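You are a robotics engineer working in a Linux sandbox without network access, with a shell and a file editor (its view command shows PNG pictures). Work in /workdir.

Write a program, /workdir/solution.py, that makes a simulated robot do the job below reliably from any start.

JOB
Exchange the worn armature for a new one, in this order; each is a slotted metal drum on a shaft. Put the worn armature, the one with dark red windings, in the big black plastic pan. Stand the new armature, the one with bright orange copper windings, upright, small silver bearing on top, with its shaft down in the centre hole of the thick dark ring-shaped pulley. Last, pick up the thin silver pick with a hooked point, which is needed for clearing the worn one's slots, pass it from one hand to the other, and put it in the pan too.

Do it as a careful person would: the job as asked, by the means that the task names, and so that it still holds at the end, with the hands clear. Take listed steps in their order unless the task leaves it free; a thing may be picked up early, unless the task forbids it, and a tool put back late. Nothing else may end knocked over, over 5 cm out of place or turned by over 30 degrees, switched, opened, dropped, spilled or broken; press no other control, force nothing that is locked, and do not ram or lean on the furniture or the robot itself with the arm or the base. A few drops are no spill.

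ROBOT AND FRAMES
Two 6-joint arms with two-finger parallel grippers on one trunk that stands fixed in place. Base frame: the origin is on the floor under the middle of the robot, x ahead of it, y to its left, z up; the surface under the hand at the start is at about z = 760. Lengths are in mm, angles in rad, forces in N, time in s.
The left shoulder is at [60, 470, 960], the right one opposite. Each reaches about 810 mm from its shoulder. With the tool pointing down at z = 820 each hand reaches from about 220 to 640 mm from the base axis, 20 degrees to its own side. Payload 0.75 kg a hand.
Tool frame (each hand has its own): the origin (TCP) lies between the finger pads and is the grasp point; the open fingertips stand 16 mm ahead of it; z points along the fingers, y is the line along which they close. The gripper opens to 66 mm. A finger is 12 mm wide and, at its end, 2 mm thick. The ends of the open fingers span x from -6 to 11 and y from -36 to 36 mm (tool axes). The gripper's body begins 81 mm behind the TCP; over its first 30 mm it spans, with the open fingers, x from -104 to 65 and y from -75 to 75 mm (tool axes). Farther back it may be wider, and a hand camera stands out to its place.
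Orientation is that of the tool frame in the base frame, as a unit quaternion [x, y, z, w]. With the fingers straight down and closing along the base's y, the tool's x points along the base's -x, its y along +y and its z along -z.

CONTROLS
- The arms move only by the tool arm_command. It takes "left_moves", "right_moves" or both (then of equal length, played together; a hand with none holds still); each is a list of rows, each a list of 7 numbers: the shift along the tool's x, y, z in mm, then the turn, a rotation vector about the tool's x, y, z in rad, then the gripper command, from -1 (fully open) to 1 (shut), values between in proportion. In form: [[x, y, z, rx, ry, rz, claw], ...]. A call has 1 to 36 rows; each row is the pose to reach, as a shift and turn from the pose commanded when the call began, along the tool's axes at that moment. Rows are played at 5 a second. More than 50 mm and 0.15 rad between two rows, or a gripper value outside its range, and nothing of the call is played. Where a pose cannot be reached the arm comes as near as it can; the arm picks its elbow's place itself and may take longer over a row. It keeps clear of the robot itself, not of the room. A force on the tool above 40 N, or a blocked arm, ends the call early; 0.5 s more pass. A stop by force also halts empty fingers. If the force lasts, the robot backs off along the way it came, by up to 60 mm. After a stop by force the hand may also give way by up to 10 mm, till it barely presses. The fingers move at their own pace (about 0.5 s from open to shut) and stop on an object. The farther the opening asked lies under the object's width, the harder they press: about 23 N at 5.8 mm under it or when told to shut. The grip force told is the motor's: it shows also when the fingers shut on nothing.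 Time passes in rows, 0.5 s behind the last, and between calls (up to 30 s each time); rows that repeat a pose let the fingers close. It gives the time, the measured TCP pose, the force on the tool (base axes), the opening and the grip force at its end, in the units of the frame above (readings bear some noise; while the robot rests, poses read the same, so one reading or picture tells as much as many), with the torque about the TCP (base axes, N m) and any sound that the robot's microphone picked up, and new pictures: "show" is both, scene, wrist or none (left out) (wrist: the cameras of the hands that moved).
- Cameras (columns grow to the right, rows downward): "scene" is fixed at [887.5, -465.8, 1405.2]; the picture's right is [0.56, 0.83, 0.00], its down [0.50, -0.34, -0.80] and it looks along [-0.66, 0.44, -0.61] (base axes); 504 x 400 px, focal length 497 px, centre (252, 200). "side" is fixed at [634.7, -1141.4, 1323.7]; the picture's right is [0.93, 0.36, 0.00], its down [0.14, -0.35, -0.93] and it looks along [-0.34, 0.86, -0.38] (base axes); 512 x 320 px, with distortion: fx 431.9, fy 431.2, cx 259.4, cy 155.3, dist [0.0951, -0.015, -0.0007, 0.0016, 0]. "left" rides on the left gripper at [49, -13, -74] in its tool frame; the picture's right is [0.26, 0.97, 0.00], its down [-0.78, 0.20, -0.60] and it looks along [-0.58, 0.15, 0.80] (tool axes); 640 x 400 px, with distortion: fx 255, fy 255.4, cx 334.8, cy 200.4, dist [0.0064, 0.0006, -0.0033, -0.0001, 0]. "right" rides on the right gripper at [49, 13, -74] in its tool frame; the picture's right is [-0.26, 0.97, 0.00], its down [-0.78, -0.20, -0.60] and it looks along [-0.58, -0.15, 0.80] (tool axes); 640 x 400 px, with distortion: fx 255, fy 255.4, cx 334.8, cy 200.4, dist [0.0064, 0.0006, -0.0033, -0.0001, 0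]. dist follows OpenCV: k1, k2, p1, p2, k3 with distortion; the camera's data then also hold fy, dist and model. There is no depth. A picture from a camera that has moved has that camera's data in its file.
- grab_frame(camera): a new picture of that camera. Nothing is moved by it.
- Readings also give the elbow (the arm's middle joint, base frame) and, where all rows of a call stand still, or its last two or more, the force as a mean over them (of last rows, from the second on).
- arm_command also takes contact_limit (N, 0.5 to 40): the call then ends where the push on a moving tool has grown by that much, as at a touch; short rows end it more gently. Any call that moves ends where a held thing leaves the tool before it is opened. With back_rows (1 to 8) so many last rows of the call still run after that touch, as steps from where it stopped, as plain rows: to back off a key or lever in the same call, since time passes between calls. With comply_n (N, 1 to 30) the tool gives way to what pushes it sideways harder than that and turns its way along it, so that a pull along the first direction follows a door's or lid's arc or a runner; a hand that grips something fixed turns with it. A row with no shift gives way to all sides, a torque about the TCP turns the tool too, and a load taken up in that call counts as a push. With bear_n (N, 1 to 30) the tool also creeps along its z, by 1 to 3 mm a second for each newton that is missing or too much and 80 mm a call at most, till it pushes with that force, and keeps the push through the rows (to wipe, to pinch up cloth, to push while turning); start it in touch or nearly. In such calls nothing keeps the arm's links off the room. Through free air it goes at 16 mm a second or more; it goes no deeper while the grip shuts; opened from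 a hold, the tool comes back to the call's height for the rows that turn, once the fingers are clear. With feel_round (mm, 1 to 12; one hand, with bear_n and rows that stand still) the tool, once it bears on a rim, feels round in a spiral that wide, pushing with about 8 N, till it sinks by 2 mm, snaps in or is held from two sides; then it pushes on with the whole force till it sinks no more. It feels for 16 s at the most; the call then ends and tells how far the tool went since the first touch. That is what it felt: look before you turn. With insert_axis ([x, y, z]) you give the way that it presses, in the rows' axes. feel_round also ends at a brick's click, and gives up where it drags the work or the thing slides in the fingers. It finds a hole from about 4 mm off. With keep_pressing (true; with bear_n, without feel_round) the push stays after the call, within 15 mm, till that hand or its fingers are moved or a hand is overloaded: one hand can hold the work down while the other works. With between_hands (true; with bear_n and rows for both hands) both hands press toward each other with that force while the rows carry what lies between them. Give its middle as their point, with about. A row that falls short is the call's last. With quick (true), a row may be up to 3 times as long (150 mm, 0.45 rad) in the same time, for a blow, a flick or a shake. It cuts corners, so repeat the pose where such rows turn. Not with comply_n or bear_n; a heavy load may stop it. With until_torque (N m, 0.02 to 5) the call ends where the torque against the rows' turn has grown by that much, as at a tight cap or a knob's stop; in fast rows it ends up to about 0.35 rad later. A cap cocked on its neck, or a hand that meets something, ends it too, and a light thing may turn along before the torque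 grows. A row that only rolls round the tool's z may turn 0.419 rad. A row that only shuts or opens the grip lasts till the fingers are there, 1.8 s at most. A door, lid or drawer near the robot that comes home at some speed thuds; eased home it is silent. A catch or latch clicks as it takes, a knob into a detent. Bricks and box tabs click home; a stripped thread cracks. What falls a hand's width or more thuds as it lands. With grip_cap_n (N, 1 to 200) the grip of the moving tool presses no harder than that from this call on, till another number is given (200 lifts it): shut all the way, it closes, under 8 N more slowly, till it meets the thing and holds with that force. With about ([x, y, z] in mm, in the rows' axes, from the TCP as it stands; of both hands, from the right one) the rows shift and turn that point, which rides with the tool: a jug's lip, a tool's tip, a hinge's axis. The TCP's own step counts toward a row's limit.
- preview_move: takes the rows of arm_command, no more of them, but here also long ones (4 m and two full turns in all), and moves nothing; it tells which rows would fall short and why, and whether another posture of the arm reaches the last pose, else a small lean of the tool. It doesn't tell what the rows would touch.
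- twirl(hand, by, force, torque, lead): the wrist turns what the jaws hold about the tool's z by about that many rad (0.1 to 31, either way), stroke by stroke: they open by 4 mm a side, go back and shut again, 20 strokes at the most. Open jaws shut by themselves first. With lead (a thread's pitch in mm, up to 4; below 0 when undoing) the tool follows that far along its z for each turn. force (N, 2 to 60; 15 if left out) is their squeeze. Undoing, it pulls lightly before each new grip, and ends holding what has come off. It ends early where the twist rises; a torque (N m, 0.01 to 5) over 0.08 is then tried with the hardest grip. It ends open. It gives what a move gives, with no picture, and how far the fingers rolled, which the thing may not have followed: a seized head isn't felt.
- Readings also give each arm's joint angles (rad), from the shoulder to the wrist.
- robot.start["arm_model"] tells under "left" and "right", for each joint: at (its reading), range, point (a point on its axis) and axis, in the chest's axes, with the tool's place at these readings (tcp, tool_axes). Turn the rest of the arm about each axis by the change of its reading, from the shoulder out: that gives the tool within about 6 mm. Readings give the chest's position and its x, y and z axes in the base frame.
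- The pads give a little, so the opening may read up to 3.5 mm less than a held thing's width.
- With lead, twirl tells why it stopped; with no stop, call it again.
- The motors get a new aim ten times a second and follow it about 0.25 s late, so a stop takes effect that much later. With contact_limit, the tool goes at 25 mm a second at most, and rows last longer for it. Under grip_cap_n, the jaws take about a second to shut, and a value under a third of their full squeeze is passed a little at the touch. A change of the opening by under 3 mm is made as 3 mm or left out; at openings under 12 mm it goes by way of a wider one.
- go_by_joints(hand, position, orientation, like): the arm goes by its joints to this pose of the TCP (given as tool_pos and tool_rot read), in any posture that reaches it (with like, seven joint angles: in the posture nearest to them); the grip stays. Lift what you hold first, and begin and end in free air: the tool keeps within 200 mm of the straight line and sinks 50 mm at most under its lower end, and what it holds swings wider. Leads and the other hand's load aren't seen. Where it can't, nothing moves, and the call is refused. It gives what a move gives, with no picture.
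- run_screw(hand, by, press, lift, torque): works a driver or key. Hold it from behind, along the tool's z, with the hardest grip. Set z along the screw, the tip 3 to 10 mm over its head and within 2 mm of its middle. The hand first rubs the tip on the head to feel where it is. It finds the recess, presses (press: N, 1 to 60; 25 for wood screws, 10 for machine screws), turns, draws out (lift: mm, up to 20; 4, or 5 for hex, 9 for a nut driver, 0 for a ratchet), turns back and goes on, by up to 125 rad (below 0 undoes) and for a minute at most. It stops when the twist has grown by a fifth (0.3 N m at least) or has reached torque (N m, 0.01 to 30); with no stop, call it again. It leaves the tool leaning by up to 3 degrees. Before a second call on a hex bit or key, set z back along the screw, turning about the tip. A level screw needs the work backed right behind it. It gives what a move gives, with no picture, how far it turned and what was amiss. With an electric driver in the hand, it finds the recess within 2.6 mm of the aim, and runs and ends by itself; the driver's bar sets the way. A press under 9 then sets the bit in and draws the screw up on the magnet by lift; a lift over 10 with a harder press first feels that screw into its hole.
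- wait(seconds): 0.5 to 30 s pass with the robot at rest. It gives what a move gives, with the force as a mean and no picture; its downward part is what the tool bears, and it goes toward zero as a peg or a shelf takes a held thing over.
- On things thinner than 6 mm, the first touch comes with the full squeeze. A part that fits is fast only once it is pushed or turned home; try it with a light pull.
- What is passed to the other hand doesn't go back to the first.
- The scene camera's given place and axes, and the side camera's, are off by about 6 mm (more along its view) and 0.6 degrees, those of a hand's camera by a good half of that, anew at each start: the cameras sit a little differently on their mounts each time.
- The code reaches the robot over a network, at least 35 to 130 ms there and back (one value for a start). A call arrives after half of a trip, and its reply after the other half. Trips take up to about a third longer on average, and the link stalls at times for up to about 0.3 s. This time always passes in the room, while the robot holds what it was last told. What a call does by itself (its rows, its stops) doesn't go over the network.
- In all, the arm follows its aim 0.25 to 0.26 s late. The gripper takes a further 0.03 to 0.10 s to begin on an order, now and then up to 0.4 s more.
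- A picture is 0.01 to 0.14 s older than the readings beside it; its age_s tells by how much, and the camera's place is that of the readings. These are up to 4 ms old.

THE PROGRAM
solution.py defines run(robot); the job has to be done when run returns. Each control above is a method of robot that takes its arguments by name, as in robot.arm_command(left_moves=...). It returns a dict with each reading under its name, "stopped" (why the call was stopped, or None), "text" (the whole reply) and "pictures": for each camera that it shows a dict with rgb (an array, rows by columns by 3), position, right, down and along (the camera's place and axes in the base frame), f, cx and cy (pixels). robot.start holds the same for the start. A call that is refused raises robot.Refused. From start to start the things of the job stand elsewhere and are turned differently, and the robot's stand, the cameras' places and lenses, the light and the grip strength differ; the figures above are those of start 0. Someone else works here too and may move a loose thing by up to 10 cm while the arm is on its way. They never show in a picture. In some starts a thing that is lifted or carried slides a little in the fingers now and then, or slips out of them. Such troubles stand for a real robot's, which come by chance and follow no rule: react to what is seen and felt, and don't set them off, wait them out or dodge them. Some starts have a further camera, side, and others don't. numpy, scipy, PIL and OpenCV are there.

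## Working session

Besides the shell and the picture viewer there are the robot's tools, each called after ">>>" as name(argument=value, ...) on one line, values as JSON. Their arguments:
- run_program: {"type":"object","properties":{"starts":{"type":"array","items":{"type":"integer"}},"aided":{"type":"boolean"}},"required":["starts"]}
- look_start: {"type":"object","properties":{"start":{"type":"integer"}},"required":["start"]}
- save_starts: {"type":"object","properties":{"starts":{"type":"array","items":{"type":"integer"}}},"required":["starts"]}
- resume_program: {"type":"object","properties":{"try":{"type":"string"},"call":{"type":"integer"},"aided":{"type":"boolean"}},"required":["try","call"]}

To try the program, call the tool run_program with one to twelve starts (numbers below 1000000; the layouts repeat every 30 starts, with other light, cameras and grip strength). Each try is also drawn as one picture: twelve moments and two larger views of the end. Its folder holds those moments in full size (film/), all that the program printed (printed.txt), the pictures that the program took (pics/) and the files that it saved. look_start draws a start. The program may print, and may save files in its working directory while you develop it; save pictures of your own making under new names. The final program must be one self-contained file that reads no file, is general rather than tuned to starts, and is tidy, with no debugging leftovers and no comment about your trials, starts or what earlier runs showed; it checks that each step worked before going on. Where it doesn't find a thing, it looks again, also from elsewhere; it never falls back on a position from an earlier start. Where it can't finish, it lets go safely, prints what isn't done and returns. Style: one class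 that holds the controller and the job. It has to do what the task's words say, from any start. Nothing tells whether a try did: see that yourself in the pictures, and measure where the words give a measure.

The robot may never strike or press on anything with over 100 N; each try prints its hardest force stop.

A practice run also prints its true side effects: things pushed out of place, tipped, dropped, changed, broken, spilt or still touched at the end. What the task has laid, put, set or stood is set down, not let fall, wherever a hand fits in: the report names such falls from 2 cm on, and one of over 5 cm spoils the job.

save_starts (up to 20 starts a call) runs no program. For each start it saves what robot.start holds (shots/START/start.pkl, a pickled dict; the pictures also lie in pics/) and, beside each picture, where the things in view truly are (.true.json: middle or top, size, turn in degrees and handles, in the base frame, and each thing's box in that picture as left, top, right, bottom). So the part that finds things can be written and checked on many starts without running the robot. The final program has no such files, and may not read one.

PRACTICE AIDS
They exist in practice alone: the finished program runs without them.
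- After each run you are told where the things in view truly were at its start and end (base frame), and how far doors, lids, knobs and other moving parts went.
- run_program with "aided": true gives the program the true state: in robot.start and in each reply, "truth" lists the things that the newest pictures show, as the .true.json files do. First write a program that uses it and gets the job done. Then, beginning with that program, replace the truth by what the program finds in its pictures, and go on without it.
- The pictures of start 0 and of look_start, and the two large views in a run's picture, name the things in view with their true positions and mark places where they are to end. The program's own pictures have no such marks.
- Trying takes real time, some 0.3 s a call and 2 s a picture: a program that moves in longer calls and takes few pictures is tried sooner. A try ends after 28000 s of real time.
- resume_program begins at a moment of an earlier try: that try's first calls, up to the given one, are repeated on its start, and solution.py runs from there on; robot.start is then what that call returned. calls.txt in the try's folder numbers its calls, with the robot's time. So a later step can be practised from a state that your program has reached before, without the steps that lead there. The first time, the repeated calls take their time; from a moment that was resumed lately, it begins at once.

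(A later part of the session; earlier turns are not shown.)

```bash
cd /workdir/dev; cat vis.py det.py arm.py
```

```text
from itertools import product
from types import SimpleNamespace

import cv2
import numpy as np
from scipy.integrate import cumulative_trapezoid
from scipy.ndimage import gaussian_filter1d
from scipy.spatial.transform import Rotation

BENCH = 760.0
PAN_FLOOR = BENCH + 4.5
PULLEY_TOP = BENCH + 36
UP = np.array([0.0, 0.0, 1.0])


def unit(v):
    return np.asarray(v, float) / max(np.linalg.norm(v), 1e-9)


def rot(v):
    """Rotation matrix of a rotation vector."""
    return cv2.Rodrigues(np.array(v, float))[0]


def rotvec(R):
    return Rotation.from_matrix(R).as_rotvec()


def swing(a, b):
    """The smallest rotation that turns direction a into direction b."""
    n = np.cross(unit(a), unit(b))
    return rot(unit(n) * np.arctan2(np.linalg.norm(n), unit(a) @ unit(b)))


def heading(v):
    return np.arctan2(v[1], v[0])


def ring(r, z):
    a = np.arange(40) * np.pi / 20
    return np.c_[r * np.cos(a), r * np.sin(a), np.full(40, z)]


def rounded(length, width, r, z):
    a = (np.arange(4)[:, None] + np.linspace(0, 1, 7)).ravel() * np.pi / 2
    corner = np.repeat([[1, 1], [-1, 1], [-1, -1], [1, -1]], 7, axis=0) * [length / 2 - r, width / 2 - r]
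    return np.c_[corner + r * np.c_[np.cos(a), np.sin(a)], np.full(28, z)]


def turned(*steps):
    """A body of revolution as a stack of convex parts: (points, material)."""
    return [(np.vstack([ring(r0, z0), ring(r1, z1)]), material) for z0, r0, z1, r1, material in steps]


def armature(winding):
    return turned((0, 4.7, 34, 4.7, 'shaft'), (34, 27.7, 44, 31, winding), (44, 38, 64, 38, 'metal'),
                  (64, 31.4, 72.5, 29.3, winding), (72.5, 20, 81, 14, winding), (81, 13, 91.5, 13, 'commutator'),
                  (95.5, 11, 103, 11, 'metal'), (103, 4.7, 110, 4.7, 'shaft'))


MODELS = {
    'worn': armature('wine'),
    'new': armature('copper'),
    'pulley': turned((0, 52, 35, 52, 'black'), (36, 40.3, 36, 40.3, 'plate'), (35, 22.5, 35, 22.5, 'seal'),
                     (35, 17.5, 35, 17.5, 'bore')),
    'pan': [(np.vstack([rounded(191, 131, 24, 0), rounded(220, 160, 30, 55), rounded(220, 160, 30, 58)]), 'black')],
}
PICK = [(points[:, [2, 0, 1]], part) for points, part in turned((-52, 1.5, -25.5, 1.5, 'shank'), (-25.5, 3.5, 25.5, 3.5, 'handle'))]
FINGER = np.array([[-2, 0, 16], [8.1, 0, 16], [-2, 2.05, 16], [7.8, 2.05, 16], [-21.7, 5.5, -38],
                   [22.1, 5.5, -38], [-21.7, 25.7, -38], [18.65, 25.7, -38]])
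FINGER_ROOT = np.array([[x, y, z] for x in (-23, 23) for y in (4, 28) for z in (-38, -62)])


def fingers(gap, parts=(FINGER,)):
    return [((part + [0, gap / 2 - 0.1, 0]) * [1, side, 1], 'black') for side in (1, -1) for part in parts]


def ramp(x, low, high):
    return np.clip((x - low) / (high - low), 0, 1)


def camera(picture):
    """An undistorted picture with its pinhole camera; free marks the pixels that may be used."""
    K = np.array([[picture['f'], 0, picture['cx'] - 0.5],
                  [0, picture.get('fy', picture['f']), picture['cy'] - 0.5], [0, 0, 1]])
    rgb = picture['rgb']
    if 'dist' in picture:
        maps = cv2.initUndistortRectifyMap(K, np.array(picture['dist'], float), None, K, rgb.shape[1::-1], cv2.CV_32FC1)
        rgb = cv2.remap(rgb, *maps, cv2.INTER_CUBIC, borderMode=cv2.BORDER_REPLICATE)
    u, _, vt = np.linalg.svd(np.array([picture['right'], picture['down'], picture['along']], float))
    cam = SimpleNamespace(K=K, R=u @ vt, p=np.array(picture['position'], float), rgb=rgb,
                          free=np.ones(rgb.shape[:2], np.uint8))
    smooth = cv2.GaussianBlur(rgb.astype(np.float32), (0, 0), 0.6)
    mix = np.float32([[1 / 3, 1, 0], [1 / 3, -1, 1], [1 / 3, 0, -1]])
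    cam.level, cam.tone = smooth / 255 @ mix, np.log(smooth + 6) @ mix
    strip = sample(cam.tone, project(cam, level_grid([230, -520], [480, 520], 5, BENCH)), cv2.INTER_NEAREST)
    warmth = strip[..., 1] + strip[..., 2]
    wood = (strip[..., 0] > 4.5) & (strip[..., 0] < 5.4) & (warmth > 0.25) & (warmth < 0.7)
    cam.tone -= np.median(strip[wood], axis=0) if wood.sum() > 100 else np.float32([5.1, 0.25, 0.2])
    light, red, yellow = cam.tone.transpose(2, 0, 1)
    cam.looks = {
        'copper': ramp(red, 0.15, 0.35) * ramp(yellow, 0.03, 0.15) * ramp(red - yellow / 2, 0.05, 0.15),
        'wine': ramp(red - yellow, 0.15, 0.3) * ramp(red, -0.05, 0.05) * ramp(yellow, 0.15, 0.05) * ramp(light, -0.6, -0.9),
        'black': ramp(light, -0.45, -0.8) * ramp(red, 0.2, 0.08),
        'plate': ramp(yellow, -0.1, -0.18) * ramp(red, 0.15, 0.05) * ramp(light, -1.5, -1.1) * ramp(light, 0.3, 0.1),
        'metal': ramp(light, -0.1, -0.4) * ramp(red, 0.35, 0.2),
        'bench': ramp(light, -0.6, -0.3) * ramp(red, 0.22, 0.1),
    }
    return cam


def level_grid(low, high, step, z):
    x, y = np.meshgrid(np.arange(low[0], high[0] + 0.01, step), np.arange(low[1], high[1] + 0.01, step))
    return np.dstack([x, y, np.full_like(x, z)])


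def project(cam, points):
    q = (points - cam.p) @ (cam.K @ cam.R).T
    return q[..., :2] / np.maximum(q[..., 2:], 1.0)


def ray(cam, pixel):
    return unit(cam.R.T @ np.linalg.solve(cam.K, [pixel[0], pixel[1], 1.0]))


def on_level(cam, pixel, z):
    d = ray(cam, pixel)
    return cam.p + d * (z - cam.p[2]) / min(d[2], -0.05)


def sample(image, pixels, method=cv2.INTER_LINEAR):
    pixels = np.float32(pixels)
    return cv2.remap(image, pixels[..., 0], pixels[..., 1], method)


def render(cam, model, R, p):
    """For each pixel, the number (from 1) of the model's part that shows there."""
    parts = np.zeros(cam.free.shape, np.uint8)
    height = (cam.p - p) @ R[:, 2]
    below = sum(points[:, 2].min() < height for points, _ in model)
    for i in [*range(len(model) - 1, below - 1, -1), *range(below)]:
        corners = np.clip(project(cam, model[i][0] @ R.T + p), -4000, 4000)
        cv2.fillConvexPoly(parts, cv2.convexHull(np.int32(corners * 16 + 0.5)), i + 1, cv2.LINE_8, 4)
    return parts


def blank(cam, model, R, p, margin=2):
    """Leave the pixels that a model covers out of use."""
    cam.free[cv2.dilate(render(cam, model, R, p), np.ones((2 * margin + 1,) * 2)) > 0] = 0


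def edges(cam, model, R, p, reach, skip=()):
    """Visible outline points of a model: place, normal, offset of the nearest edge (px), weight, part."""
    parts, rows = render(cam, model, R, p), [np.zeros((0, 8))]
    materials = np.array([''] + [material for _, material in model])
    steps = np.arange(-np.ceil(reach) - 2, np.ceil(reach) + 2.1, 0.5)
    for i, (points, material) in enumerate(model):
        world = points @ R.T + p
        hull = world[cv2.convexHull(np.float32(project(cam, world)), returnPoints=False).ravel()]
        hull = np.vstack([hull, hull[:1]])
        depth = (hull - cam.p) @ cam.R[2]
        if material in skip or len(hull) < 4 or depth.min() < 10:
            continue
        sides = np.diff(project(cam, hull), axis=0)
        lengths = np.linalg.norm(sides, axis=1) + 1e-9
        run = np.r_[0, np.cumsum(lengths)]
        count = int(np.clip(run[-1] / 2.5, 16, 300))
        at = (np.arange(count) + 0.5) * run[-1] / count
        j = np.searchsorted(run, at) - 1
        share = (at - run[j]) / lengths[j]
        share = share / depth[j + 1] / (share / depth[j + 1] + (1 - share) / depth[j])
        place = hull[j] + (hull[j + 1] - hull[j]) * share[:, None]
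        pixel, tangent = project(cam, place)[:, None], (sides[j] / lengths[j, None])[:, None]
        normal = tangent[..., ::-1] * [1, -1]
        line = pixel + normal * steps[:, None]
        inner, outer = sample(parts, pixel + normal * [[-1.2], [1.2]], cv2.INTER_NEAREST).T
        shown = (inner == i + 1) & (materials[outer] != material) & sample(cam.free, line, cv2.INTER_NEAREST).all(axis=1)
        if shown.sum() < 3:
            continue
        strip = sum(sample(cam.level, line + tangent * shift) for shift in (-0.8, 0, 0.8)) / 3
        rise = (strip[:, 4:] - strip[:, :-4]) * [1, 1.5, 1.5] * shown[:, None, None]
        rise = gaussian_filter1d(rise, 1.6, axis=0, mode='wrap')
        rise = np.linalg.norm(rise, axis=2) / np.maximum(gaussian_filter1d(shown * 1.0, 1.6, mode='wrap'), 0.3)[:, None]
        peaks = (rise[:, 1:-1] >= rise[:, 2:]) & (rise[:, 1:-1] > rise[:, :-2])
        worth = peaks * np.sqrt(rise[:, 1:-1]) * np.exp(-0.75 * (steps[3:-3] / reach) ** 2)
        k, n = worth.argmax(axis=1) + 1, np.arange(count)
        before, peak, after = rise[n, k - 1], rise[n, k], rise[n, k + 1]
        offset = steps[k + 2] + np.clip(0.25 * (before - after) / np.minimum(before - 2 * peak + after, -1e-6), -0.5, 0.5)
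        weight = np.clip(peak / (strip[n, k + 2, 0] + 0.15) / 0.2, 0, 1) * peaks.any(axis=1)
        rows.append(np.c_[place, normal[:, 0], offset, weight * min(1, run[-1] / count / 2.5), np.full(count, i)][shown])
    return np.vstack(rows)


def edge_jacobian(cam, found, centre):
    """Pixels that each outline point moves along its normal per shift (mm) and turn about centre (rad)."""
    M = cam.K @ cam.R
    q, normal = (found[:, :3] - cam.p) @ M.T, found[:, 3:5]
    shift = (normal @ M[:2] - (normal * q[:, :2]).sum(axis=1)[:, None] / q[:, 2:] * M[2]) / q[:, 2:]
    return np.c_[shift, np.cross(found[:, :3] - centre, shift)]


def fit(cam, model, R, p, spread, reaches=(6, 4, 3, 2, 2, 1.5), skip=(), keep=None):
    """Move a model onto the picture's edges; spread is how far its shift and turn are known already."""
    prior, total = np.diag(1 / np.square(spread)), np.zeros(6)
    middle = np.vstack([points for points, _ in model]).mean(axis=0)
    support, info, found = 0.0, prior, np.zeros((0, 8))
    for reach in reaches:
        found = edges(cam, model, R, p, reach, skip)
        if keep:
            found = found[keep((found[:, :3] - p) @ R)]
        if len(found) < 12:
            return SimpleNamespace(R=R, p=p, support=0.0, info=prior, found=found)
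        centre = R @ middle + p
        J, weight = edge_jacobian(cam, found, centre), found[:, 6]
        for _ in range(4):
            info = (J.T * weight) @ J / 4
            step = np.linalg.solve(info + prior, (J.T * weight) @ found[:, 5] / 4 - prior @ total)
            weight = found[:, 6] / (1 + np.square((found[:, 5] - J @ step) / (0.3 + reach / 4)))
        total += step
        R = rot(step[3:]) @ R
        p, support = centre + step[:3] - R @ middle, weight.mean()
    return SimpleNamespace(R=R, p=p, support=support, info=info, found=found)


def evidence(found, chance=0.22):
    """How many of a fit's outline points lie on edges, beyond those that would by chance."""
    return (found.support - chance) * len(found.found)


def mount_error(cam, gap):
    """Where a camera, given in its tool frame, truly sees the fingers."""
    model = fingers(gap)

    def keep(points):
        return points[:, 2] > np.where(points[:, 0] < 0, -34, -10)

    outline = edges(cam, model, np.eye(3), np.zeros(3), 1)
    outline = outline[keep(outline)][::3]
    shifts = np.mgrid[-18:18.1:1.5, -12:12.1:1.2, -18:18.1:1.5].reshape(3, -1).T
    pixels, bright = project(cam, outline[:, :3] + shifts[:, None]), cv2.GaussianBlur(cam.level[..., 0], (0, 0), 1.2)
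    contrast = sample(bright, pixels + 2.5 * outline[:, 3:5]) - sample(bright, pixels - 2.5 * outline[:, 3:5])
    shift = shifts[np.clip(contrast, -0.1, 0.25).mean(axis=1).argmax()]
    return fit(cam, model, np.eye(3), shift, [20, 20, 20, 0.006, 0.006, 0.006], (4, 3, 2, 1.5, 1.5), keep=keep)
from vis import *

SIGNS = {'worn': ('wine', 55, 30), 'new': ('copper', 55, 30), 'pulley': ('plate', 36, 42), 'pan': ('black', 35, 85)}
LYING = (0.92, np.pi / 2, 2.18)
FIXED_SPREAD = (15, 15, 2, 0.01, 0.01, 0.1)


def points_of(model):
    return np.vstack([points for points, _ in model])


def resting(name, place, floor):
    """The poses in which a thing can rest on a level floor with its middle over a place."""
    turns = [np.eye(3)]
    if name == 'pan':
        turns = [rot(UP * yaw) for yaw in np.arange(20) * np.pi / 20]
    elif name != 'pulley':
        turns += [rot(UP * yaw) @ rot([0, tilt, 0]) for tilt in LYING for yaw in np.arange(24) * np.pi / 12]
    points = points_of(MODELS[name])
    return [(R, np.r_[place[:2] - 55 * R[:2, 2], floor - (points @ R[2]).min()]) for R in turns]


def match(cam, name, poses, slack):
    """Colour agreement (0 to 1) and pose of the best few poses, each shifted across the view by up to slack."""
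    model, (sign, _, radius) = MODELS[name], SIGNS[name]
    middle = points_of(model).mean(axis=0)
    centre = np.mean([R @ middle + p for R, p in poses], axis=0)
    scale, distance = (30 + radius) / 32, np.linalg.norm(centre - cam.p)
    pad, f = int(slack / scale), distance / scale
    aimed = SimpleNamespace(K=np.array([[f, 0, 48], [0, f, 48], [0, 0, 1]]), p=cam.p, free=np.ones((96, 96)),
                            R=cam.R @ swing(cam.R[2], centre - cam.p).T)
    u, v = np.meshgrid(*[np.arange(-48 - pad, 48 + pad)] * 2)
    sight = np.dstack([u * scale, v * scale, np.full(u.shape, distance)]) @ aimed.R
    pixels = project(cam, cam.p + sight)
    kinds = [sign, 'black' if name == 'pulley' else 'metal', 'bench']
    seen = np.dstack([sample((2 * cam.looks[kind] - 1) * cam.free, pixels) for kind in kinds])
    if name == 'pan':
        seen[cam.p[0] + sight[..., 0] * (BENCH + 58 - cam.p[2]) / np.minimum(sight[..., 2], -1) < 175] = 0
    results = []
    for R, p in poses:
        parts = render(aimed, model, R, p)
        wanted = np.float32([[0, 0, 0]] + [[m == kinds[0], 0.6 * (m == kinds[1]), 0] for _, m in model])[parts]
        wanted[..., 2] = 0.3 * ((cv2.dilate(parts, np.ones((7, 7))) > 0) & (parts == 0))
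        _, score, _, (x, y) = cv2.minMaxLoc(cv2.matchTemplate(seen, wanted, cv2.TM_CCORR))
        results.append((score, score / max(wanted.sum(), 1), R, p + np.array([x - pad, y - pad, 0]) * scale @ aimed.R))
    return [result[1:] for result in sorted(results, key=lambda result: -result[0])]


def seeds(cam, name):
    """Places on the bench that show a patch of the thing's colour and size."""
    sign, height, radius = SIGNS[name]
    grid = level_grid([222, -720], [720, 720], 6, BENCH + height)
    view = sample(cam.looks[sign] * cam.free, project(cam, grid))
    patch = cv2.GaussianBlur(view, (0, 0), radius / 12) - cv2.GaussianBlur(view, (0, 0), radius / 4)
    peaks = (patch == cv2.dilate(patch, np.ones((13, 13)))) & (patch > 0.08)
    return grid[peaks][np.argsort(-patch[peaks])][:3]


def best_of(*fits):
    return max(filter(None, fits), key=lambda found: found.worth, default=None)


def refine(cam, name, poses, slack, spread):
    """The best fit that starts from one of these poses, or None."""
    best, needed = None, 0.33 if name == 'pan' else 0.4
    for colour, R, p in match(cam, name, poses, slack)[:3]:
        if colour > 0.15:
            found = fit(cam, MODELS[name], R, p, spread, (5, 3, 2, 2, 1.5))
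            found.worth = found.support + colour / 2
            if found.support > needed and (best is None or found.worth > best.worth):
                best = found
    return best


def find(cam, name, spread, floor=BENCH):
    """The thing at rest as this picture shows it, or None."""
    results, points = [], points_of(MODELS[name])
    for seed in seeds(cam, name):
        colour, R, p = match(cam, name, resting(name, seed, floor), 40)[0]
        if colour > 0.1:
            height = floor - (points @ R[2]).min() + 55 * R[2, 2]
            place = on_level(cam, project(cam, p + 55 * R[:, 2]), height)
            results.append(refine(cam, name, resting(name, place, floor), 12, spread))
    return best_of(*results)


def right_way_round(cam, name, found, spread):
    """An armature's drum fits either way; its thin ends decide."""
    def ends(option):
        *_, offset, weight, _ = option.found[np.isin(option.found[:, 7], (0, 5, 6, 7))].T
        return (weight / (1 + np.square(offset / 0.7)) - 0.3).sum()

    twin = fit(cam, MODELS[name], found.R @ rot([0, np.pi, 0]), found.p + 108 * found.R[:, 2], spread)
    return twin if twin.support > 0.4 and ends(twin) > ends(found) + 4 else found


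def oddness(cam, pixels, step, in_pan):
    """How much each of a grid's pixels stands out the way bare steel does, and how little it is bare ground."""
    tone = np.dstack([cam.tone[..., 0] * 50, (cam.tone[..., 1] + cam.tone[..., 2]) * 150])
    tone, size = sample(tone + 160, pixels).transpose(2, 0, 1), int(13 / step) * 2 + 1
    light, warmth = (t - cv2.medianBlur(np.uint8(np.clip(t, 0, 255)), size) for t in tone)
    if in_pan:
        return ramp(light, 8, 22), ramp(light, 8, 22)
    odd = np.clip(ramp(np.abs(light), 4, 16) + ramp(-warmth, 4, 16), 0, 1)
    return odd, np.maximum(odd, 0.7 - sample(cam.looks['bench'], pixels))


def trace_pick(cam, low, high, step, yaws, in_pan=False, shown=1.0):
    """Score and pose (middle of the handle, x away from the hook) of the likeliest pick in a level area."""
    grid = level_grid(np.subtract(low, 76), np.add(high, 76), step, (PAN_FLOOR if in_pan else BENCH) + 3.5)
    pixels, half, best = project(cam, grid), int(76 / step), (-9.0, None)
    free = np.float32(sample(cam.free, pixels, cv2.INTER_NEAREST))
    steel, clutter = oddness(cam, pixels, step, in_pan)
    steel, clutter = np.float32(steel * free), np.float32(np.where(free, clutter, 0.25))
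    u, v = np.meshgrid(*[np.arange(-half, half + 1) * step] * 2)

    def mean(image, weights):
        return cv2.matchTemplate(image, np.float32(weights / weights.sum()), cv2.TM_CCORR)

    for yaw in yaws:
        x, y = u * np.cos(yaw) + v * np.sin(yaw), v * np.cos(yaw) - u * np.sin(yaw)
        radius = np.where(x > -25.5, 3.5, 1.7)
        body = ramp(np.abs(x + 15.2), 41.2, 40.2) * ramp(np.abs(y) - radius, 1, -1) / np.sqrt(radius)
        sides = [mean(clutter, (np.abs(side * y - radius - 4.2) < 3) & (np.abs(x + 13) < 39)) for side in (1, -1)]
        ends = mean(clutter, (np.abs(y) < 4) & ((np.abs(x - 32) < 5) | (np.abs(x + 70) < 5)))
        scores = mean(steel, body) / np.maximum(mean(free, body), shown) - 0.9 * np.maximum(*sides) - 0.6 * ends
        _, score, _, (i, j) = cv2.minMaxLoc(scores)
        if score > best[0]:
            best = score, (rot(UP * yaw), grid[j + half, i + half])
    return best


def taper(cam, R, p):
    """How much more steel shows across the supposed handle than across the supposed shank, from -1 to 1."""
    widths = []
    for start in (-50, -5):
        pixels = project(cam, level_grid([start, -12], [start + 18, 12], 0.5, 0) @ R.T + p)
        if sample(cam.free, pixels, cv2.INTER_NEAREST).mean() < 0.9:
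            return 0.0
        warmth = sample(cam.tone, pixels)[..., 1:].sum(axis=2).mean(axis=1)
        widths.append(np.maximum(np.median(warmth) - warmth[8:-8], 0).sum() + 0.1)
    return np.clip(np.log(widths[1] / widths[0]), -1, 1)


def find_pick(cam, low, high, in_pan=False):
    """Score and pose of the pick lying in an area."""
    _, (R, p) = trace_pick(cam, low, high, 1.6, np.arange(60) * np.pi / 30, in_pan)
    middle, yaws = p[:2] - 15 * R[:2, 0], heading(R[:, 0]) + np.arange(-0.075, 0.08, 0.025)
    ways = [trace_pick(cam, middle - 28, middle + 28, 0.7, yaws + turn, in_pan) for turn in (0, np.pi)]
    return max(ways, key=lambda way: way[0] + (0 if in_pan else 0.3 * taper(cam, *way[1])))


def follow_pick(cam, pose):
    """Score and pose of the pick close to where it was seen last; partly hidden, it says little about its ends."""
    last, yaws = pose[1], heading(pose[0][:, 0]) + np.arange(-0.2, 0.21, 0.025)
    score, (R, p) = trace_pick(cam, last[:2] - 20, last[:2] + 20, 0.7, yaws, shown=0.65)
    along = (p - last) @ R[:, 0]
    return score, (R, p + R[:, 0] * (np.clip(along, -4, 4) - along))
from det import *

ARMATURES = ('worn', 'new')
DOWN = np.diag([-1.0, 1.0, -1.0])
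SIDEWAYS = np.array([0.0, 1.0, 0.0])
JOINT_AXES = np.array([UP, SIDEWAYS, SIDEWAYS, UP, SIDEWAYS, UP])
JOINT_LOW = np.array([-2.9, -1.5, 0.45, -2.8, 0.3, -2.8])
JOINT_HIGH = np.array([2.9, 1.36, 2.7, 2.8, 2.05, 2.8])
JOINT_ERROR = np.radians([1.5, 0.7, 0.7, 3.0, 1.5, 3.0])
# What a joint stays behind its aim (rad) after moving back and forward, and the part of it that grows with the lever (mm).
LAG = np.array([[-1, 14, -8, -1, -4, -1], [1, 19, 5, 1, 3, 1]]) * 1e-3
OWN_SAG = np.array([[0, 8.4, 0, 0, 0, 0], [0, 2, 0, 0, 0, 0]]) * 1e-5
LOAD_SAG = np.array([[0, 2.8, 1.5, 3, 2, 0], [0, 1.2, 1, 3, 2, 0]]) * 1e-5


def forward(arm, q):
    """Tool orientation and place for six joint angles, with each joint's axis and a point on it."""
    R, p, axes, points = np.eye(3), arm.shoulder, [], []
    for axis, angle, length in zip(JOINT_AXES, q, (0, arm.links[0], 0, arm.links[1], 0, arm.links[2])):
        axes.append(R @ axis)
        points.append(p)
        R = R @ rot(axis * angle)
        p = p + R[:, 2] * length
    return R, p, np.array(axes), np.array(points)


def inverse(arm, R, p, straightest=0.1):
    """Joint angles for a tool pose, elbow up; out of reach, the arm is stretched towards it."""
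    (upper, fore, hand), wrist = arm.links, p - R[:, 2] * arm.links[2] - arm.shoulder
    bend = np.arccos(np.clip((wrist @ wrist - upper ** 2 - fore ** 2) / (2 * upper * fore), -1, np.cos(straightest)))
    waist = np.arctan2(wrist[1], wrist[0])
    lift = np.arctan2(np.hypot(*wrist[:2]), wrist[2]) - np.arctan2(fore * np.sin(bend), upper + fore * np.cos(bend))
    W = (rot(UP * waist) @ rot(SIDEWAYS * (lift + bend))).T @ R
    return np.array([waist, lift, bend, np.arctan2(W[1, 2], W[0, 2]), np.arccos(np.clip(W[2, 2], -1, 1)),
                     np.arctan2(W[2, 1], -W[2, 0])])


def friction(arm, q):
    """The lags of the joints after moving back and after moving forward."""
    _, p, axes, points = forward(arm, q)
    return LAG + (OWN_SAG + LOAD_SAG * (arm.held in ARMATURES)) * np.cross(axes, p - points)[:, 2]
```

```bash
cd /workdir/dev; cat probe.py x_events.py; cat dig.py; cat sh.py; ls /workdir; ls /workdir/*/ | head -50
```

```text
import pickle as _pk
_fit_log=[]; _last=[None]
class Probe(Exchange):
    def __init__(s, robot):
        s.out=open('trace.txt','w'); s.truth={}; s.n=0; s.k=0
        s.note(robot.start)
        class R:
            start=robot.start; Refused=robot.Refused
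            def __getattr__(_,name):
                def call(**kw):
                    s.n+=1; r=getattr(robot,name)(**kw); s.note(r); s.raw=r
                    if r.get('stopped') or 'out of reach' in r['text']: s.log('STOP',name,str(r.get('stopped') or r['text'].split('\n')[-1])[:100])
                    return r
                return call
        super().__init__(R())
    def note(s,r):
        for t in r.get('truth') or []: s.truth[t['name']]=t
    def log(s,*a):
        with np.printoptions(precision=1,suppress=True,linewidth=200):
            print('[%d t%.0f]'%(s.n,s.reply['t']),*[('%.2f'%x if isinstance(x,float) else x) for x in a],file=s.out,flush=True)
    def tr(s,name):
        t=s.truth.get({'worn':'armature','new':'new armature','pulley':'pulley','pan':'drain pan','pick':'hook pick'}[name])
        return 'true %s tilt %s yaw %s'%(np.int32(t['centre']),t['tilt'],t['yaw']) if t else ''
    def move(s,arm,*g,**k):
        q0=s.joints(arm); ok=super().move(arm,*g,**k); R,p=s.pose(arm)
        lag=(inverse(arm,*arm.aim)-inverse(arm,*s.reading(arm)))*1e3
        _,_,ax,pt=forward(arm,s.joints(arm))
        with open('lags.txt','a') as f: print(arm.name,arm.held,int(ok),*inverse(arm,*s.reading(arm)),*lag,*s.reply[arm.name+'_ft_force'],*s.reply[arm.name+'_ft_torque'],file=f)
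        s.log(' move',arm.name[0],np.int32(g[-1][1]),'err',p-g[-1][1],'%.1f'%np.degrees(np.linalg.norm(rotvec(R@g[-1][0].T))),'F',np.int32(s.reply[arm.name+'_ft_force']),'gap',s.opening(arm),'bend',float(s.joints(arm)[2]),'' if ok else 'HALTED')
        return ok
    def grip(s,arm,*g,**k):
        ok=super().grip(arm,*g,**k); s.log(' grip',arm.name[0],np.int32(g),'F',np.int32(s.reply[arm.name+'_ft_force']),'gap',s.opening(arm),s.reply[arm.name+'_grasp_force'],'' if ok else 'HALTED'); return ok
    def squeeze(s,arm,f):
        super().squeeze(arm,f); s.log(' squeeze',f,'gap',s.opening(arm),s.reply[arm.name+'_grasp_force'])
    def own_view(s,arm):
        c=super().own_view(arm); s.cam=c; pic=dict(s.raw['pictures'][arm.name]); pic['rgb']=cv2.imencode('.png',pic['rgb'])[1]; W=compose(s.pose(arm),arm.mount)
        _pk.dump(dict(pic=pic,R=W[0].T,p=W[1],free=np.packbits(c.free),things=s.things,truth=s.truth,tool=s.pose(arm),mount=arm.mount,held=arm.held,grasp=getattr(arm,'grasp',None),gap=s.opening(arm),
            other=[(s.pose(a),s.opening(a),getattr(a,'grasp',None)) for a in (s.left,s.right) if a is not arm][0]),open('cam%03d.pkl'%s.n,'wb'))
        return c
    def shot(s,cam,name,pose,text=''):
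        im=cam.rgb.copy()
        if pose is not None:
            if name=='pick':
                for a,b in (([25.5,0,0],[-25.5,0,0]),([-25.5,-5,0],[-25.5,5,0]),([-50,0,0],[-56,0,0])): cv2.line(im,*[tuple(np.int32(project(cam,pose[0]@x+pose[1])+.5)) for x in (a,b)],(0,255,255))
            else: im[cv2.Canny(render(cam,MODELS[name] if isinstance(name,str) else name,*pose)*25,5,5)>0]=(0,255,255)
        cv2.putText(im,'%d %s'%(s.n,text),(3,im.shape[0]-8),0,0.8,(255,255,0),2)
        s.k+=1; cv2.imwrite('shot%03d.jpg'%s.k,im[...,::-1])
    def spot(s,arm,name,cam=None):
        _fit_log.clear(); cam=cam or s.view(arm); ok=super().spot(arm,name,cam); t=s.things.get(name)
        s.log('spot#%d'%(s.k+1),arm.name[0],name,ok,t and s.middle(name),t and 'tilt %d az %d'%(np.degrees(tilt_of(t[0])),np.degrees(heading(t[0][:,0] if tilt_of(t[0])<0.3 else t[0][:,2]))),' '.join(_fit_log),s.tr(name),'off',np.degrees(s.state[arm.slot]))
        s.shot(cam,name,t,'%s %s'%(name,ok)); return ok
    def measure_held(s,arm):
        _fit_log.clear(); _sup.clear(); nm=arm.held; ok=super().measure_held(arm); _fit_log.append('s%.2f>%.2f'%(_sup[0],max(_sup))); R,p=compose(arm.grasp,arm.end.frame); ax=R[:,2]; W=compose(s.pose(arm),arm.grasp)
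        s.log('HELD#%d'%(s.k+1),ok,'neck',p,'pitch %.0f roll %.1f'%(np.degrees(np.arctan2(-ax[0],-ax[2])),np.degrees(np.arcsin(ax[1]))),'c',W[1]+55*W[0][:,2],'tilt %.0f'%np.degrees(tilt_of(W[0])),' '.join(_fit_log),s.tr(nm))
        s.shot(s.cam,nm,arm.grasp,'held %s'%ok); return ok
    def measure_offered(s,g,t):
        _sup.clear(); b=g.grasp; super().measure_offered(g,t); s.log('OFFER#%d'%(s.k+1),g.grasp[1]-b[1],np.degrees(rotvec(g.grasp[0]@b[0].T)),'s%.2f'%max(_sup),g.grasp is not b); s.shot(s.cam,PICK,g.grasp,'offer')
    def shifted(s,name):
        _sup.clear(); _fit_log.clear(); r=super().shifted(name); s.log('NOTE shifted' if r else 'unshifted',name,'s%.2f'%_sup[0] if _sup else '',*_fit_log,s.tr(name)); return r
    def pick_binned(s):
        _fit_log.clear(); r=super().pick_binned()
        if s.passed: s.log('pick_binned#%d'%(s.k+1),r,*_fit_log,s.tr('pick')); s.shot(s.cam,'pick',_last[0],'binned %s'%r)
        return r
def _wrap(name):
    f=getattr(Exchange,name)
    def g(s,*a,**k):
        s.log('>>',name,*[x.name if hasattr(x,'name') else x for x in a if isinstance(x,str) or hasattr(x,'name')]); r=f(s,*a,**k)
        if isinstance(r,(bool,np.bool_)): s.log('<<',name,('yes' if r else 'no') if name in ('worn_binned','new_seated') else r)
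        return r
    setattr(Probe,name,g)
for _n in [n for n in vars(Exchange) if n.split('_')[0] in ('bin','seat','take','pass','lay','carry','touch','let','overview','survey','locate','put','rehang','draw','lower','worn','new','bring')and n!='new_arm']: _wrap(_n)
_refine,_find_pick=refine,find_pick
def refine(*a,**k):
    f=_refine(*a,**k); _fit_log.append('(s%.2f w%.2f)'%(f.support,f.worth) if f else '(-)'); return f
def find_pick(*a,**k):
    f=_find_pick(*a,**k); _last[0]=f[1]; _fit_log.append('(%.2f)'%f[0]); return f
_sup=[]; _fit=fit
def fit(*a,**k):
    f=_fit(*a,**k); _sup.append(f.support); return f
_follow=follow_pick
def follow_pick(*a,**k):
    f=_follow(*a,**k); _fit_log.append('(f%.2f)'%f[0]); return f
def run(robot):
    p=Probe(robot)
    try: globals().get('experiment',Probe.run)(p)
    except Exception as e:
        import traceback; p.log(traceback.format_exc()); print('CRASH',repr(e))
_P=Probe
class Probe(_P):
    fired=None
    def once(s,key):
        s.fired=s.fired or set()
        if key in s.fired: return False
        s.fired.add(key); s.log('EVENT',key); return True
    def measure_offered(s,g,t):
        if s.rng.random()<2 and s.once('left loses pick'):
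            s.grip(g,20,20); s.grip(g,0,0)
        return super().measure_offered(g,t)
    def bring_over(s,arm,name,plan,height):
        if arm.held=='pick' and s.once('right loses pick'):
            R,p=s.pose(arm); s.move(arm,(R,p+[s.rng.uniform(0,50),-s.rng.uniform(0,90),0])); s.grip(arm,20,20); s.grip(arm,0,0)
        if name=='pulley' and s.mode==0 and s.once('pulley pushed'):
            r=s.right; P=s.things['pulley'][1]; a=s.rng.uniform(-2.0,-1.0) if s.rng.random()<0.5 else s.rng.uniform(2.2,3.6)
            d=np.array([np.cos(a),np.sin(a),0]); tool=leaning(heading(P-r.shoulder),0.35)
            f=P-d*72+UP*22
            s.travel(r,(tool,f-tool@PINCH),gap=0); s.move(r,(tool,f+d*80-tool@PINCH),speed=14); s.move(r,(tool,f+d*70+UP*120-tool@PINCH)); s.park(r)
        return super().bring_over(arm,name,plan,height)
    def lower_into_pulley(s,arm,R):
        if s.mode==1 and s.once('wrong hole'):
            a=s.rng.uniform(0,6.28); Q,P=s.things['pulley']; s.things['pulley']=Q,P+28*np.array([np.cos(a),np.sin(a),0])
        return super().lower_into_pulley(arm,R)
def experiment(s):
    s.rng=np.random.default_rng(int(abs(s.reply['left_tool_pos'][0])*10)); s.mode=int(s.rng.integers(2)); s.run()
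import sys,glob,re
import numpy as np
for run in sorted(glob.glob('/workdir/runs/'+sys.argv[1]+'*'),key=lambda r:(r.split('/')[-1][:3],int(r.split('start')[1]))):
    try: L=open(run+'/trace.txt').read().split('\n')
    except FileNotFoundError: continue
    print('==',run.split('/')[-1]); ctx=''; last={}
    for l in L:
        if '>>' in l: ctx=l.split('>>')[1].strip()
        show='STOP' in l or 'False' in l or 'Error' in l or 'Unfinished' in l or 'NOTE' in l
        m=re.search(r'spot#\d+ (\w) (\w+) True \[(.*?)\].*true \[(.*?)\] tilt (\d+)',l)
        if m:
            e,t=np.array(m[3].split(),float),np.array(m[4].split(),float)
            if m[2] in last and np.linalg.norm(last[m[2]]-t)>12 and 'locate' not in ctx: show=True; l+=' MOVED'
            last[m[2]]=t
            if m[2]!='pick' and np.linalg.norm((e-t)[:2])>12 and int(l[1:].split()[0])>12: show=True
        m=re.search(r'HELD#\d+ True neck \[(.*?)\].* s(\S+)>(\S+)',l)
        if m and float(m[2])<0.46: show=True
        if show: print('  ',ctx[:18].ljust(18),re.sub(r'\s+',' ',l.split(' off [')[0])[:190])
import sys
from common import *
run=sorted(glob.glob('/workdir/runs/'+sys.argv[1]+'*'))[-1]
fs=sorted(glob.glob(run+'/**/shot*.jpg',recursive=True))
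sel=[]
for a in sys.argv[2:]:
    if '-' in a[1:]: lo,hi=a.split('-'); sel+=fs[int(lo)-1:int(hi)]
    else: sel.append(fs[int(a)-1 if int(a)>0 else int(a)])
ims=[rd(f) for f in sel or fs]
n=2 if len(ims)<=4 else 3 if len(ims)<=9 else 4
if n>2: ims=[cv2.resize(i,None,fx=2.4/n,fy=2.4/n,interpolation=cv2.INTER_AREA) for i in ims]
save('a',grid(ims,n)); print(run,len(fs))
__pycache__
dev
pics
runs
shots
solution.py
start0
view
/workdir/__pycache__/:
solution.cpython-313.pyc

/workdir/dev/:
arm.py
base.py
build.sh
col.py
common.py
ctl.py
dbg.py
det.py
dig.py
dig2.py
e4.py
exp1.py
exp2.py
exp3.py
fing.py
fing2.py
fing3.py
fing4.py
fr.py
job.py
kin.py
old1
probe.py
sh.py
strips.pkl
t1.py
t10.py
t11.py
t12.py
t13.py
t14.py
t15.py
t16.py
t17.py
t18.py
t19.py
t2.py
t20.py
t21.py
t22.py
t23.py
t24.py
t25.py
t26.py
t27.py
t28.py
```

```bash
cd /workdir/runs; grep -h "shifted" 02[0-3]*/trace.txt | awk '{print $3,$4,$5,$6,$7,$8}' | sed 's/true.*//' | sort | uniq -c | sort -k2,2 -k3,3 -k4,4 | head -90; ls 023_start65 | head -30; grep -n "shifted\|EVENT\|>> " 023_start65/trace.txt | head -80
```

```text
      1 NOTE shifted pan s0.44 (s0.46 w0.82)
      1 NOTE shifted pan s0.44 (s0.47 w0.87)
      1 NOTE shifted pan s0.47 (s0.51 w0.86)
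      1 NOTE shifted pulley s0.10 (-) (s0.74
      1 NOTE shifted pulley s0.17 (s0.71 w0.87)
      1 NOTE shifted pulley s0.20 (s0.66 w0.88)
      1 unshifted pan s0.41 (-) 
      1 unshifted pan s0.42 (s0.44 w0.84) (-)
      1 unshifted pan s0.44 (-) (s0.41 w0.82)
      1 unshifted pan s0.44 (-) (s0.49 w0.85)
      1 unshifted pan s0.44 (s0.52 w0.87) (-)
      1 unshifted pan s0.45 (s0.44 w0.81) (-)
      1 unshifted pan s0.46 (s0.46 w0.81) (-)
      1 unshifted pan s0.48 (s0.47 w0.89) (-)
      1 unshifted pan s0.48 (s0.50 w0.85) (s0.44
      1 unshifted pan s0.49 (s0.51 w0.88) 
      1 unshifted pan s0.49 (s0.52 w0.88) (-)
      2 unshifted pan s0.50 
      2 unshifted pan s0.51 
      1 unshifted pan s0.52 
      2 unshifted pan s0.53 
      1 unshifted pan s0.54 
      2 unshifted pan s0.55 
      1 unshifted pan s0.56 
      1 unshifted pan s0.58 
      1 unshifted pan s0.59 
      1 unshifted pan s0.62 
      1 unshifted pan s0.64 
      1 unshifted pan s0.67 
      1 unshifted pan s0.70 
      2 unshifted pan s0.71 
      1 unshifted pan s0.78 
      1 unshifted pan s0.82 
      1 unshifted pulley s0.17 
      1 unshifted pulley s0.19 
      1 unshifted pulley s0.53 
      2 unshifted pulley s0.56 
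      1 unshifted pulley s0.58 
      1 unshifted pulley s0.59 
      1 unshifted pulley s0.64 
      1 unshifted pulley s0.65 
      1 unshifted pulley s0.67 
      1 unshifted pulley s0.68 
      1 unshifted pulley s0.69 
      2 unshifted pulley s0.71 
      2 unshifted pulley s0.73 
      2 unshifted pulley s0.74 
      3 unshifted pulley s0.76 
      2 unshifted pulley s0.85 
calls.txt
cam007.pkl
cam009.pkl
cam011.pkl
cam014.pkl
cam016.pkl
cam018.pkl
cam020.pkl
cam022.pkl
cam027.pkl
cam030.pkl
cam039.pkl
cam041.pkl
cam044.pkl
cam046.pkl
cam048.pkl
cam050.pkl
cam052.pkl
cam054.pkl
cam056.pkl
cam060.pkl
cam083.pkl
cam085.pkl
cam087.pkl
cam089.pkl
cam095.pkl
cam099.pkl
cam118.pkl
cam120.pkl
cam122.pkl
1:[0 t0] >> overview worn new pulley pan
4:[5 t13] >> survey right worn
11:[9 t22] >> locate right pulley
14:[11 t25] >> overview pick
15:[12 t25] >> worn_binned
16:[12 t25] >> locate right pan
19:[14 t30] >> locate right worn
23:[16 t33] >> bin_worn
24:[16 t33] >> take_armature right worn
37:[27 t45] >> bring_over right pan
38:[27 t45] >> carry right
41:[29 t50] unshifted pan s0.71 true [ 339 -415  789] tilt 0 yaw -153.0
43:[30 t50] >> carry right
46:[31 t52] >> lay_armature right
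47:[31 t52] >> touch_down right
51:[34 t59] >> let_go right
54:[37 t64] >> worn_binned
55:[37 t64] >> locate right pan
58:[39 t67] >> locate right worn
62:[41 t70] >> survey left new
70:[46 t84] >> locate left pulley
73:[48 t86] >> new_seated
74:[48 t86] >> locate left new
78:[50 t88] >> seat_new
79:[50 t88] >> take_armature left new
91:[60 t101] >> rehang left
93:[60 t101] EVENT pulley pushed
102:[65 t120] >> bring_over left pulley
103:[65 t120] >> carry left
111:[68 t126] >> put_aside left
112:[68 t126] >> carry left
119:[73 t150] >> lay_armature left
120:[73 t150] >> touch_down left
124:[76 t157] >> let_go left
127:[79 t161] >> new_seated
128:[79 t161] >> locate left new
133:[83 t175] >> seat_new
134:[83 t175] >> take_armature left new
148:[95 t192] >> rehang left
154:[99 t205] >> bring_over left pulley
155:[99 t205] >> carry left
163:[103 t225] >> put_aside left
164:[103 t225] >> carry left
169:[107 t245] >> lay_armature left
170:[107 t245] >> touch_down left
176:[112 t255] >> let_go left
179:[115 t259] >> new_seated
180:[115 t259] >> locate left new
184:[118 t268] >> seat_new
185:[118 t268] >> take_armature left new
199:[130 t286] >> rehang left
205:[133 t297] >> new_seated
206:[133 t297] >> locate left new
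210:[135 t304] >> seat_new
211:[135 t304] >> take_armature left new
226:[148 t324] >> rehang left
228:[148 t324] >> bring_over left pulley
229:[148 t324] >> carry left
232:[151 t337] unshifted pulley s0.19 true [355 -76 778] tilt 0 yaw -96.0
234:[152 t337] >> carry left
238:[153 t343] >> lower_into_pulley left
245:[157 t352] >> touch_down left
249:[159 t354] >> let_go left
252:[162 t359] >> new_seated
253:[162 t359] >> locate left new
257:[164 t361] >> seat_new
258:[164 t361] >> survey right new
266:[169 t378] >> locate right pulley
269:[171 t380] >> locate right new
272:[173 t383] >> take_armature right new
288:[187 t402] >> put_aside right
289:[187 t402] >> carry right
292:[188 t410] >> lay_armature right
293:[188 t410] >> touch_down right
297:[191 t418] >> let_go right
300:[194 t423] >> new_seated
301:[194 t423] >> locate left new
306:[197 t435] >> seat_new
307:[197 t435] >> survey right new
315:[202 t451] >> locate right pulley
```

```bash
cd /workdir/runs; grep -l "unshifted pulley s0.17" */trace.txt; sed -n 93,125p 023_start65/trace.txt | cut -c1-200
```

```text
016_start18/trace.txt
023_start81/trace.txt
[60 t101] EVENT pulley pushed
[61 t111]  move r [ 497 -118  796] err [-1.2  0.6 -1.3] 0.5 F [4 3 5] gap 0.00 bend 1.23 
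[62 t114]  move r [421 -95 796] err [ 4.6 -2.4  2. ] 0.8 F [14 11 -5] gap 0.00 bend 1.46 
[63 t114] STOP arm_command stopped in row 8 (right hand): the force on the tool passed its limit at 40 N (the readings are from
[63 t116]  move r [430 -98 916] err [ -8.   -8.2 -56.2] 5.8 F [6 7 3] gap 0.00 bend 1.35 HALTED
[64 t116] STOP arm_command stopped in row 6 (right hand): the force on the tool passed its limit at 40 N (the readings are from
[64 t118]  move r [ 320 -450 1000] err [  97.5  332.8 -121.6] 47.2 F [3 5 1] gap 0.00 bend 1.27 HALTED
[65 t118] STOP arm_command stopped in row 10 (right hand): the force on the tool passed its limit at 40 N (the readings are fro
[65 t120]  move r [ 320 -450 1000] err [  93.9  323.9 -104.7] 46.7 F [-2 -1 -1] gap 0.00 bend 1.20 HALTED
[65 t120] >> bring_over left pulley
[65 t120] >> carry left
[66 t120] STOP arm_command stops so far: 3, the hardest at 40 N
[66 t124]  move l [425 -92 918] err [19.8 25.8 14.4] 8.0 F [-10  33   3] gap 26.30 bend 0.96 HALTED
[67 t124] STOP arm_command stops so far: 3, the hardest at 40 N
[67 t125]  move l [425 -92 918] err [19.9 25.5 14. ] 7.9 F [-8 31  3] gap 26.30 bend 0.96 HALTED
[68 t125] STOP arm_command stops so far: 3, the hardest at 40 N
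[68 t126]  move l [425 -92 918] err [19.7 25.1 13.7] 7.7 F [-8 30  2] gap 26.30 bend 0.96 HALTED
[68 t126] << carry False
[68 t126] >> put_aside left
[68 t126] >> carry left
[69 t126] STOP arm_command stops so far: 3, the hardest at 40 N
[69 t129]  move l [366  68 883] err [  77.  -134.8   47.7] 73.5 F [-8 31 -2] gap 26.30 bend 0.94 HALTED
[70 t129] STOP arm_command stopped in row 5 (left hand): the force on the tool passed its limit at 40 N (the readings are from 
[70 t131]  move l [366  68 883] err [  78.  -134.6   47.2] 73.6 F [ 0  0 -1] gap 26.30 bend 0.92 HALTED
[73 t150]  move l [366  68 883] err [-1.8 -0.7  2.7] 0.9 F [0 0 0] gap 26.30 bend 1.61 
[73 t150] << carry True
[73 t150] >> lay_armature left
[73 t150] >> touch_down left
[74 t151]  move l [366  68 861] err [ 1.3 -0.8  0.4] 0.1 F [-10   7   1] gap 26.30 bend 1.60 
[75 t153]  move l [366  68 843] err [ 3.2 -2.3 10. ] 1.2 F [-3  1  9] gap 26.30 bend 1.60 
[76 t157]  move l [378 113 822] err [ 1.3 -1.7  4.4] 1.0 F [0 0 6] gap 25.90 bend 1.65 
[76 t157] >> let_go left
[78 t159]  grip l [28 44 44] F [-2  1  0] gap 43.70 0.00 
```

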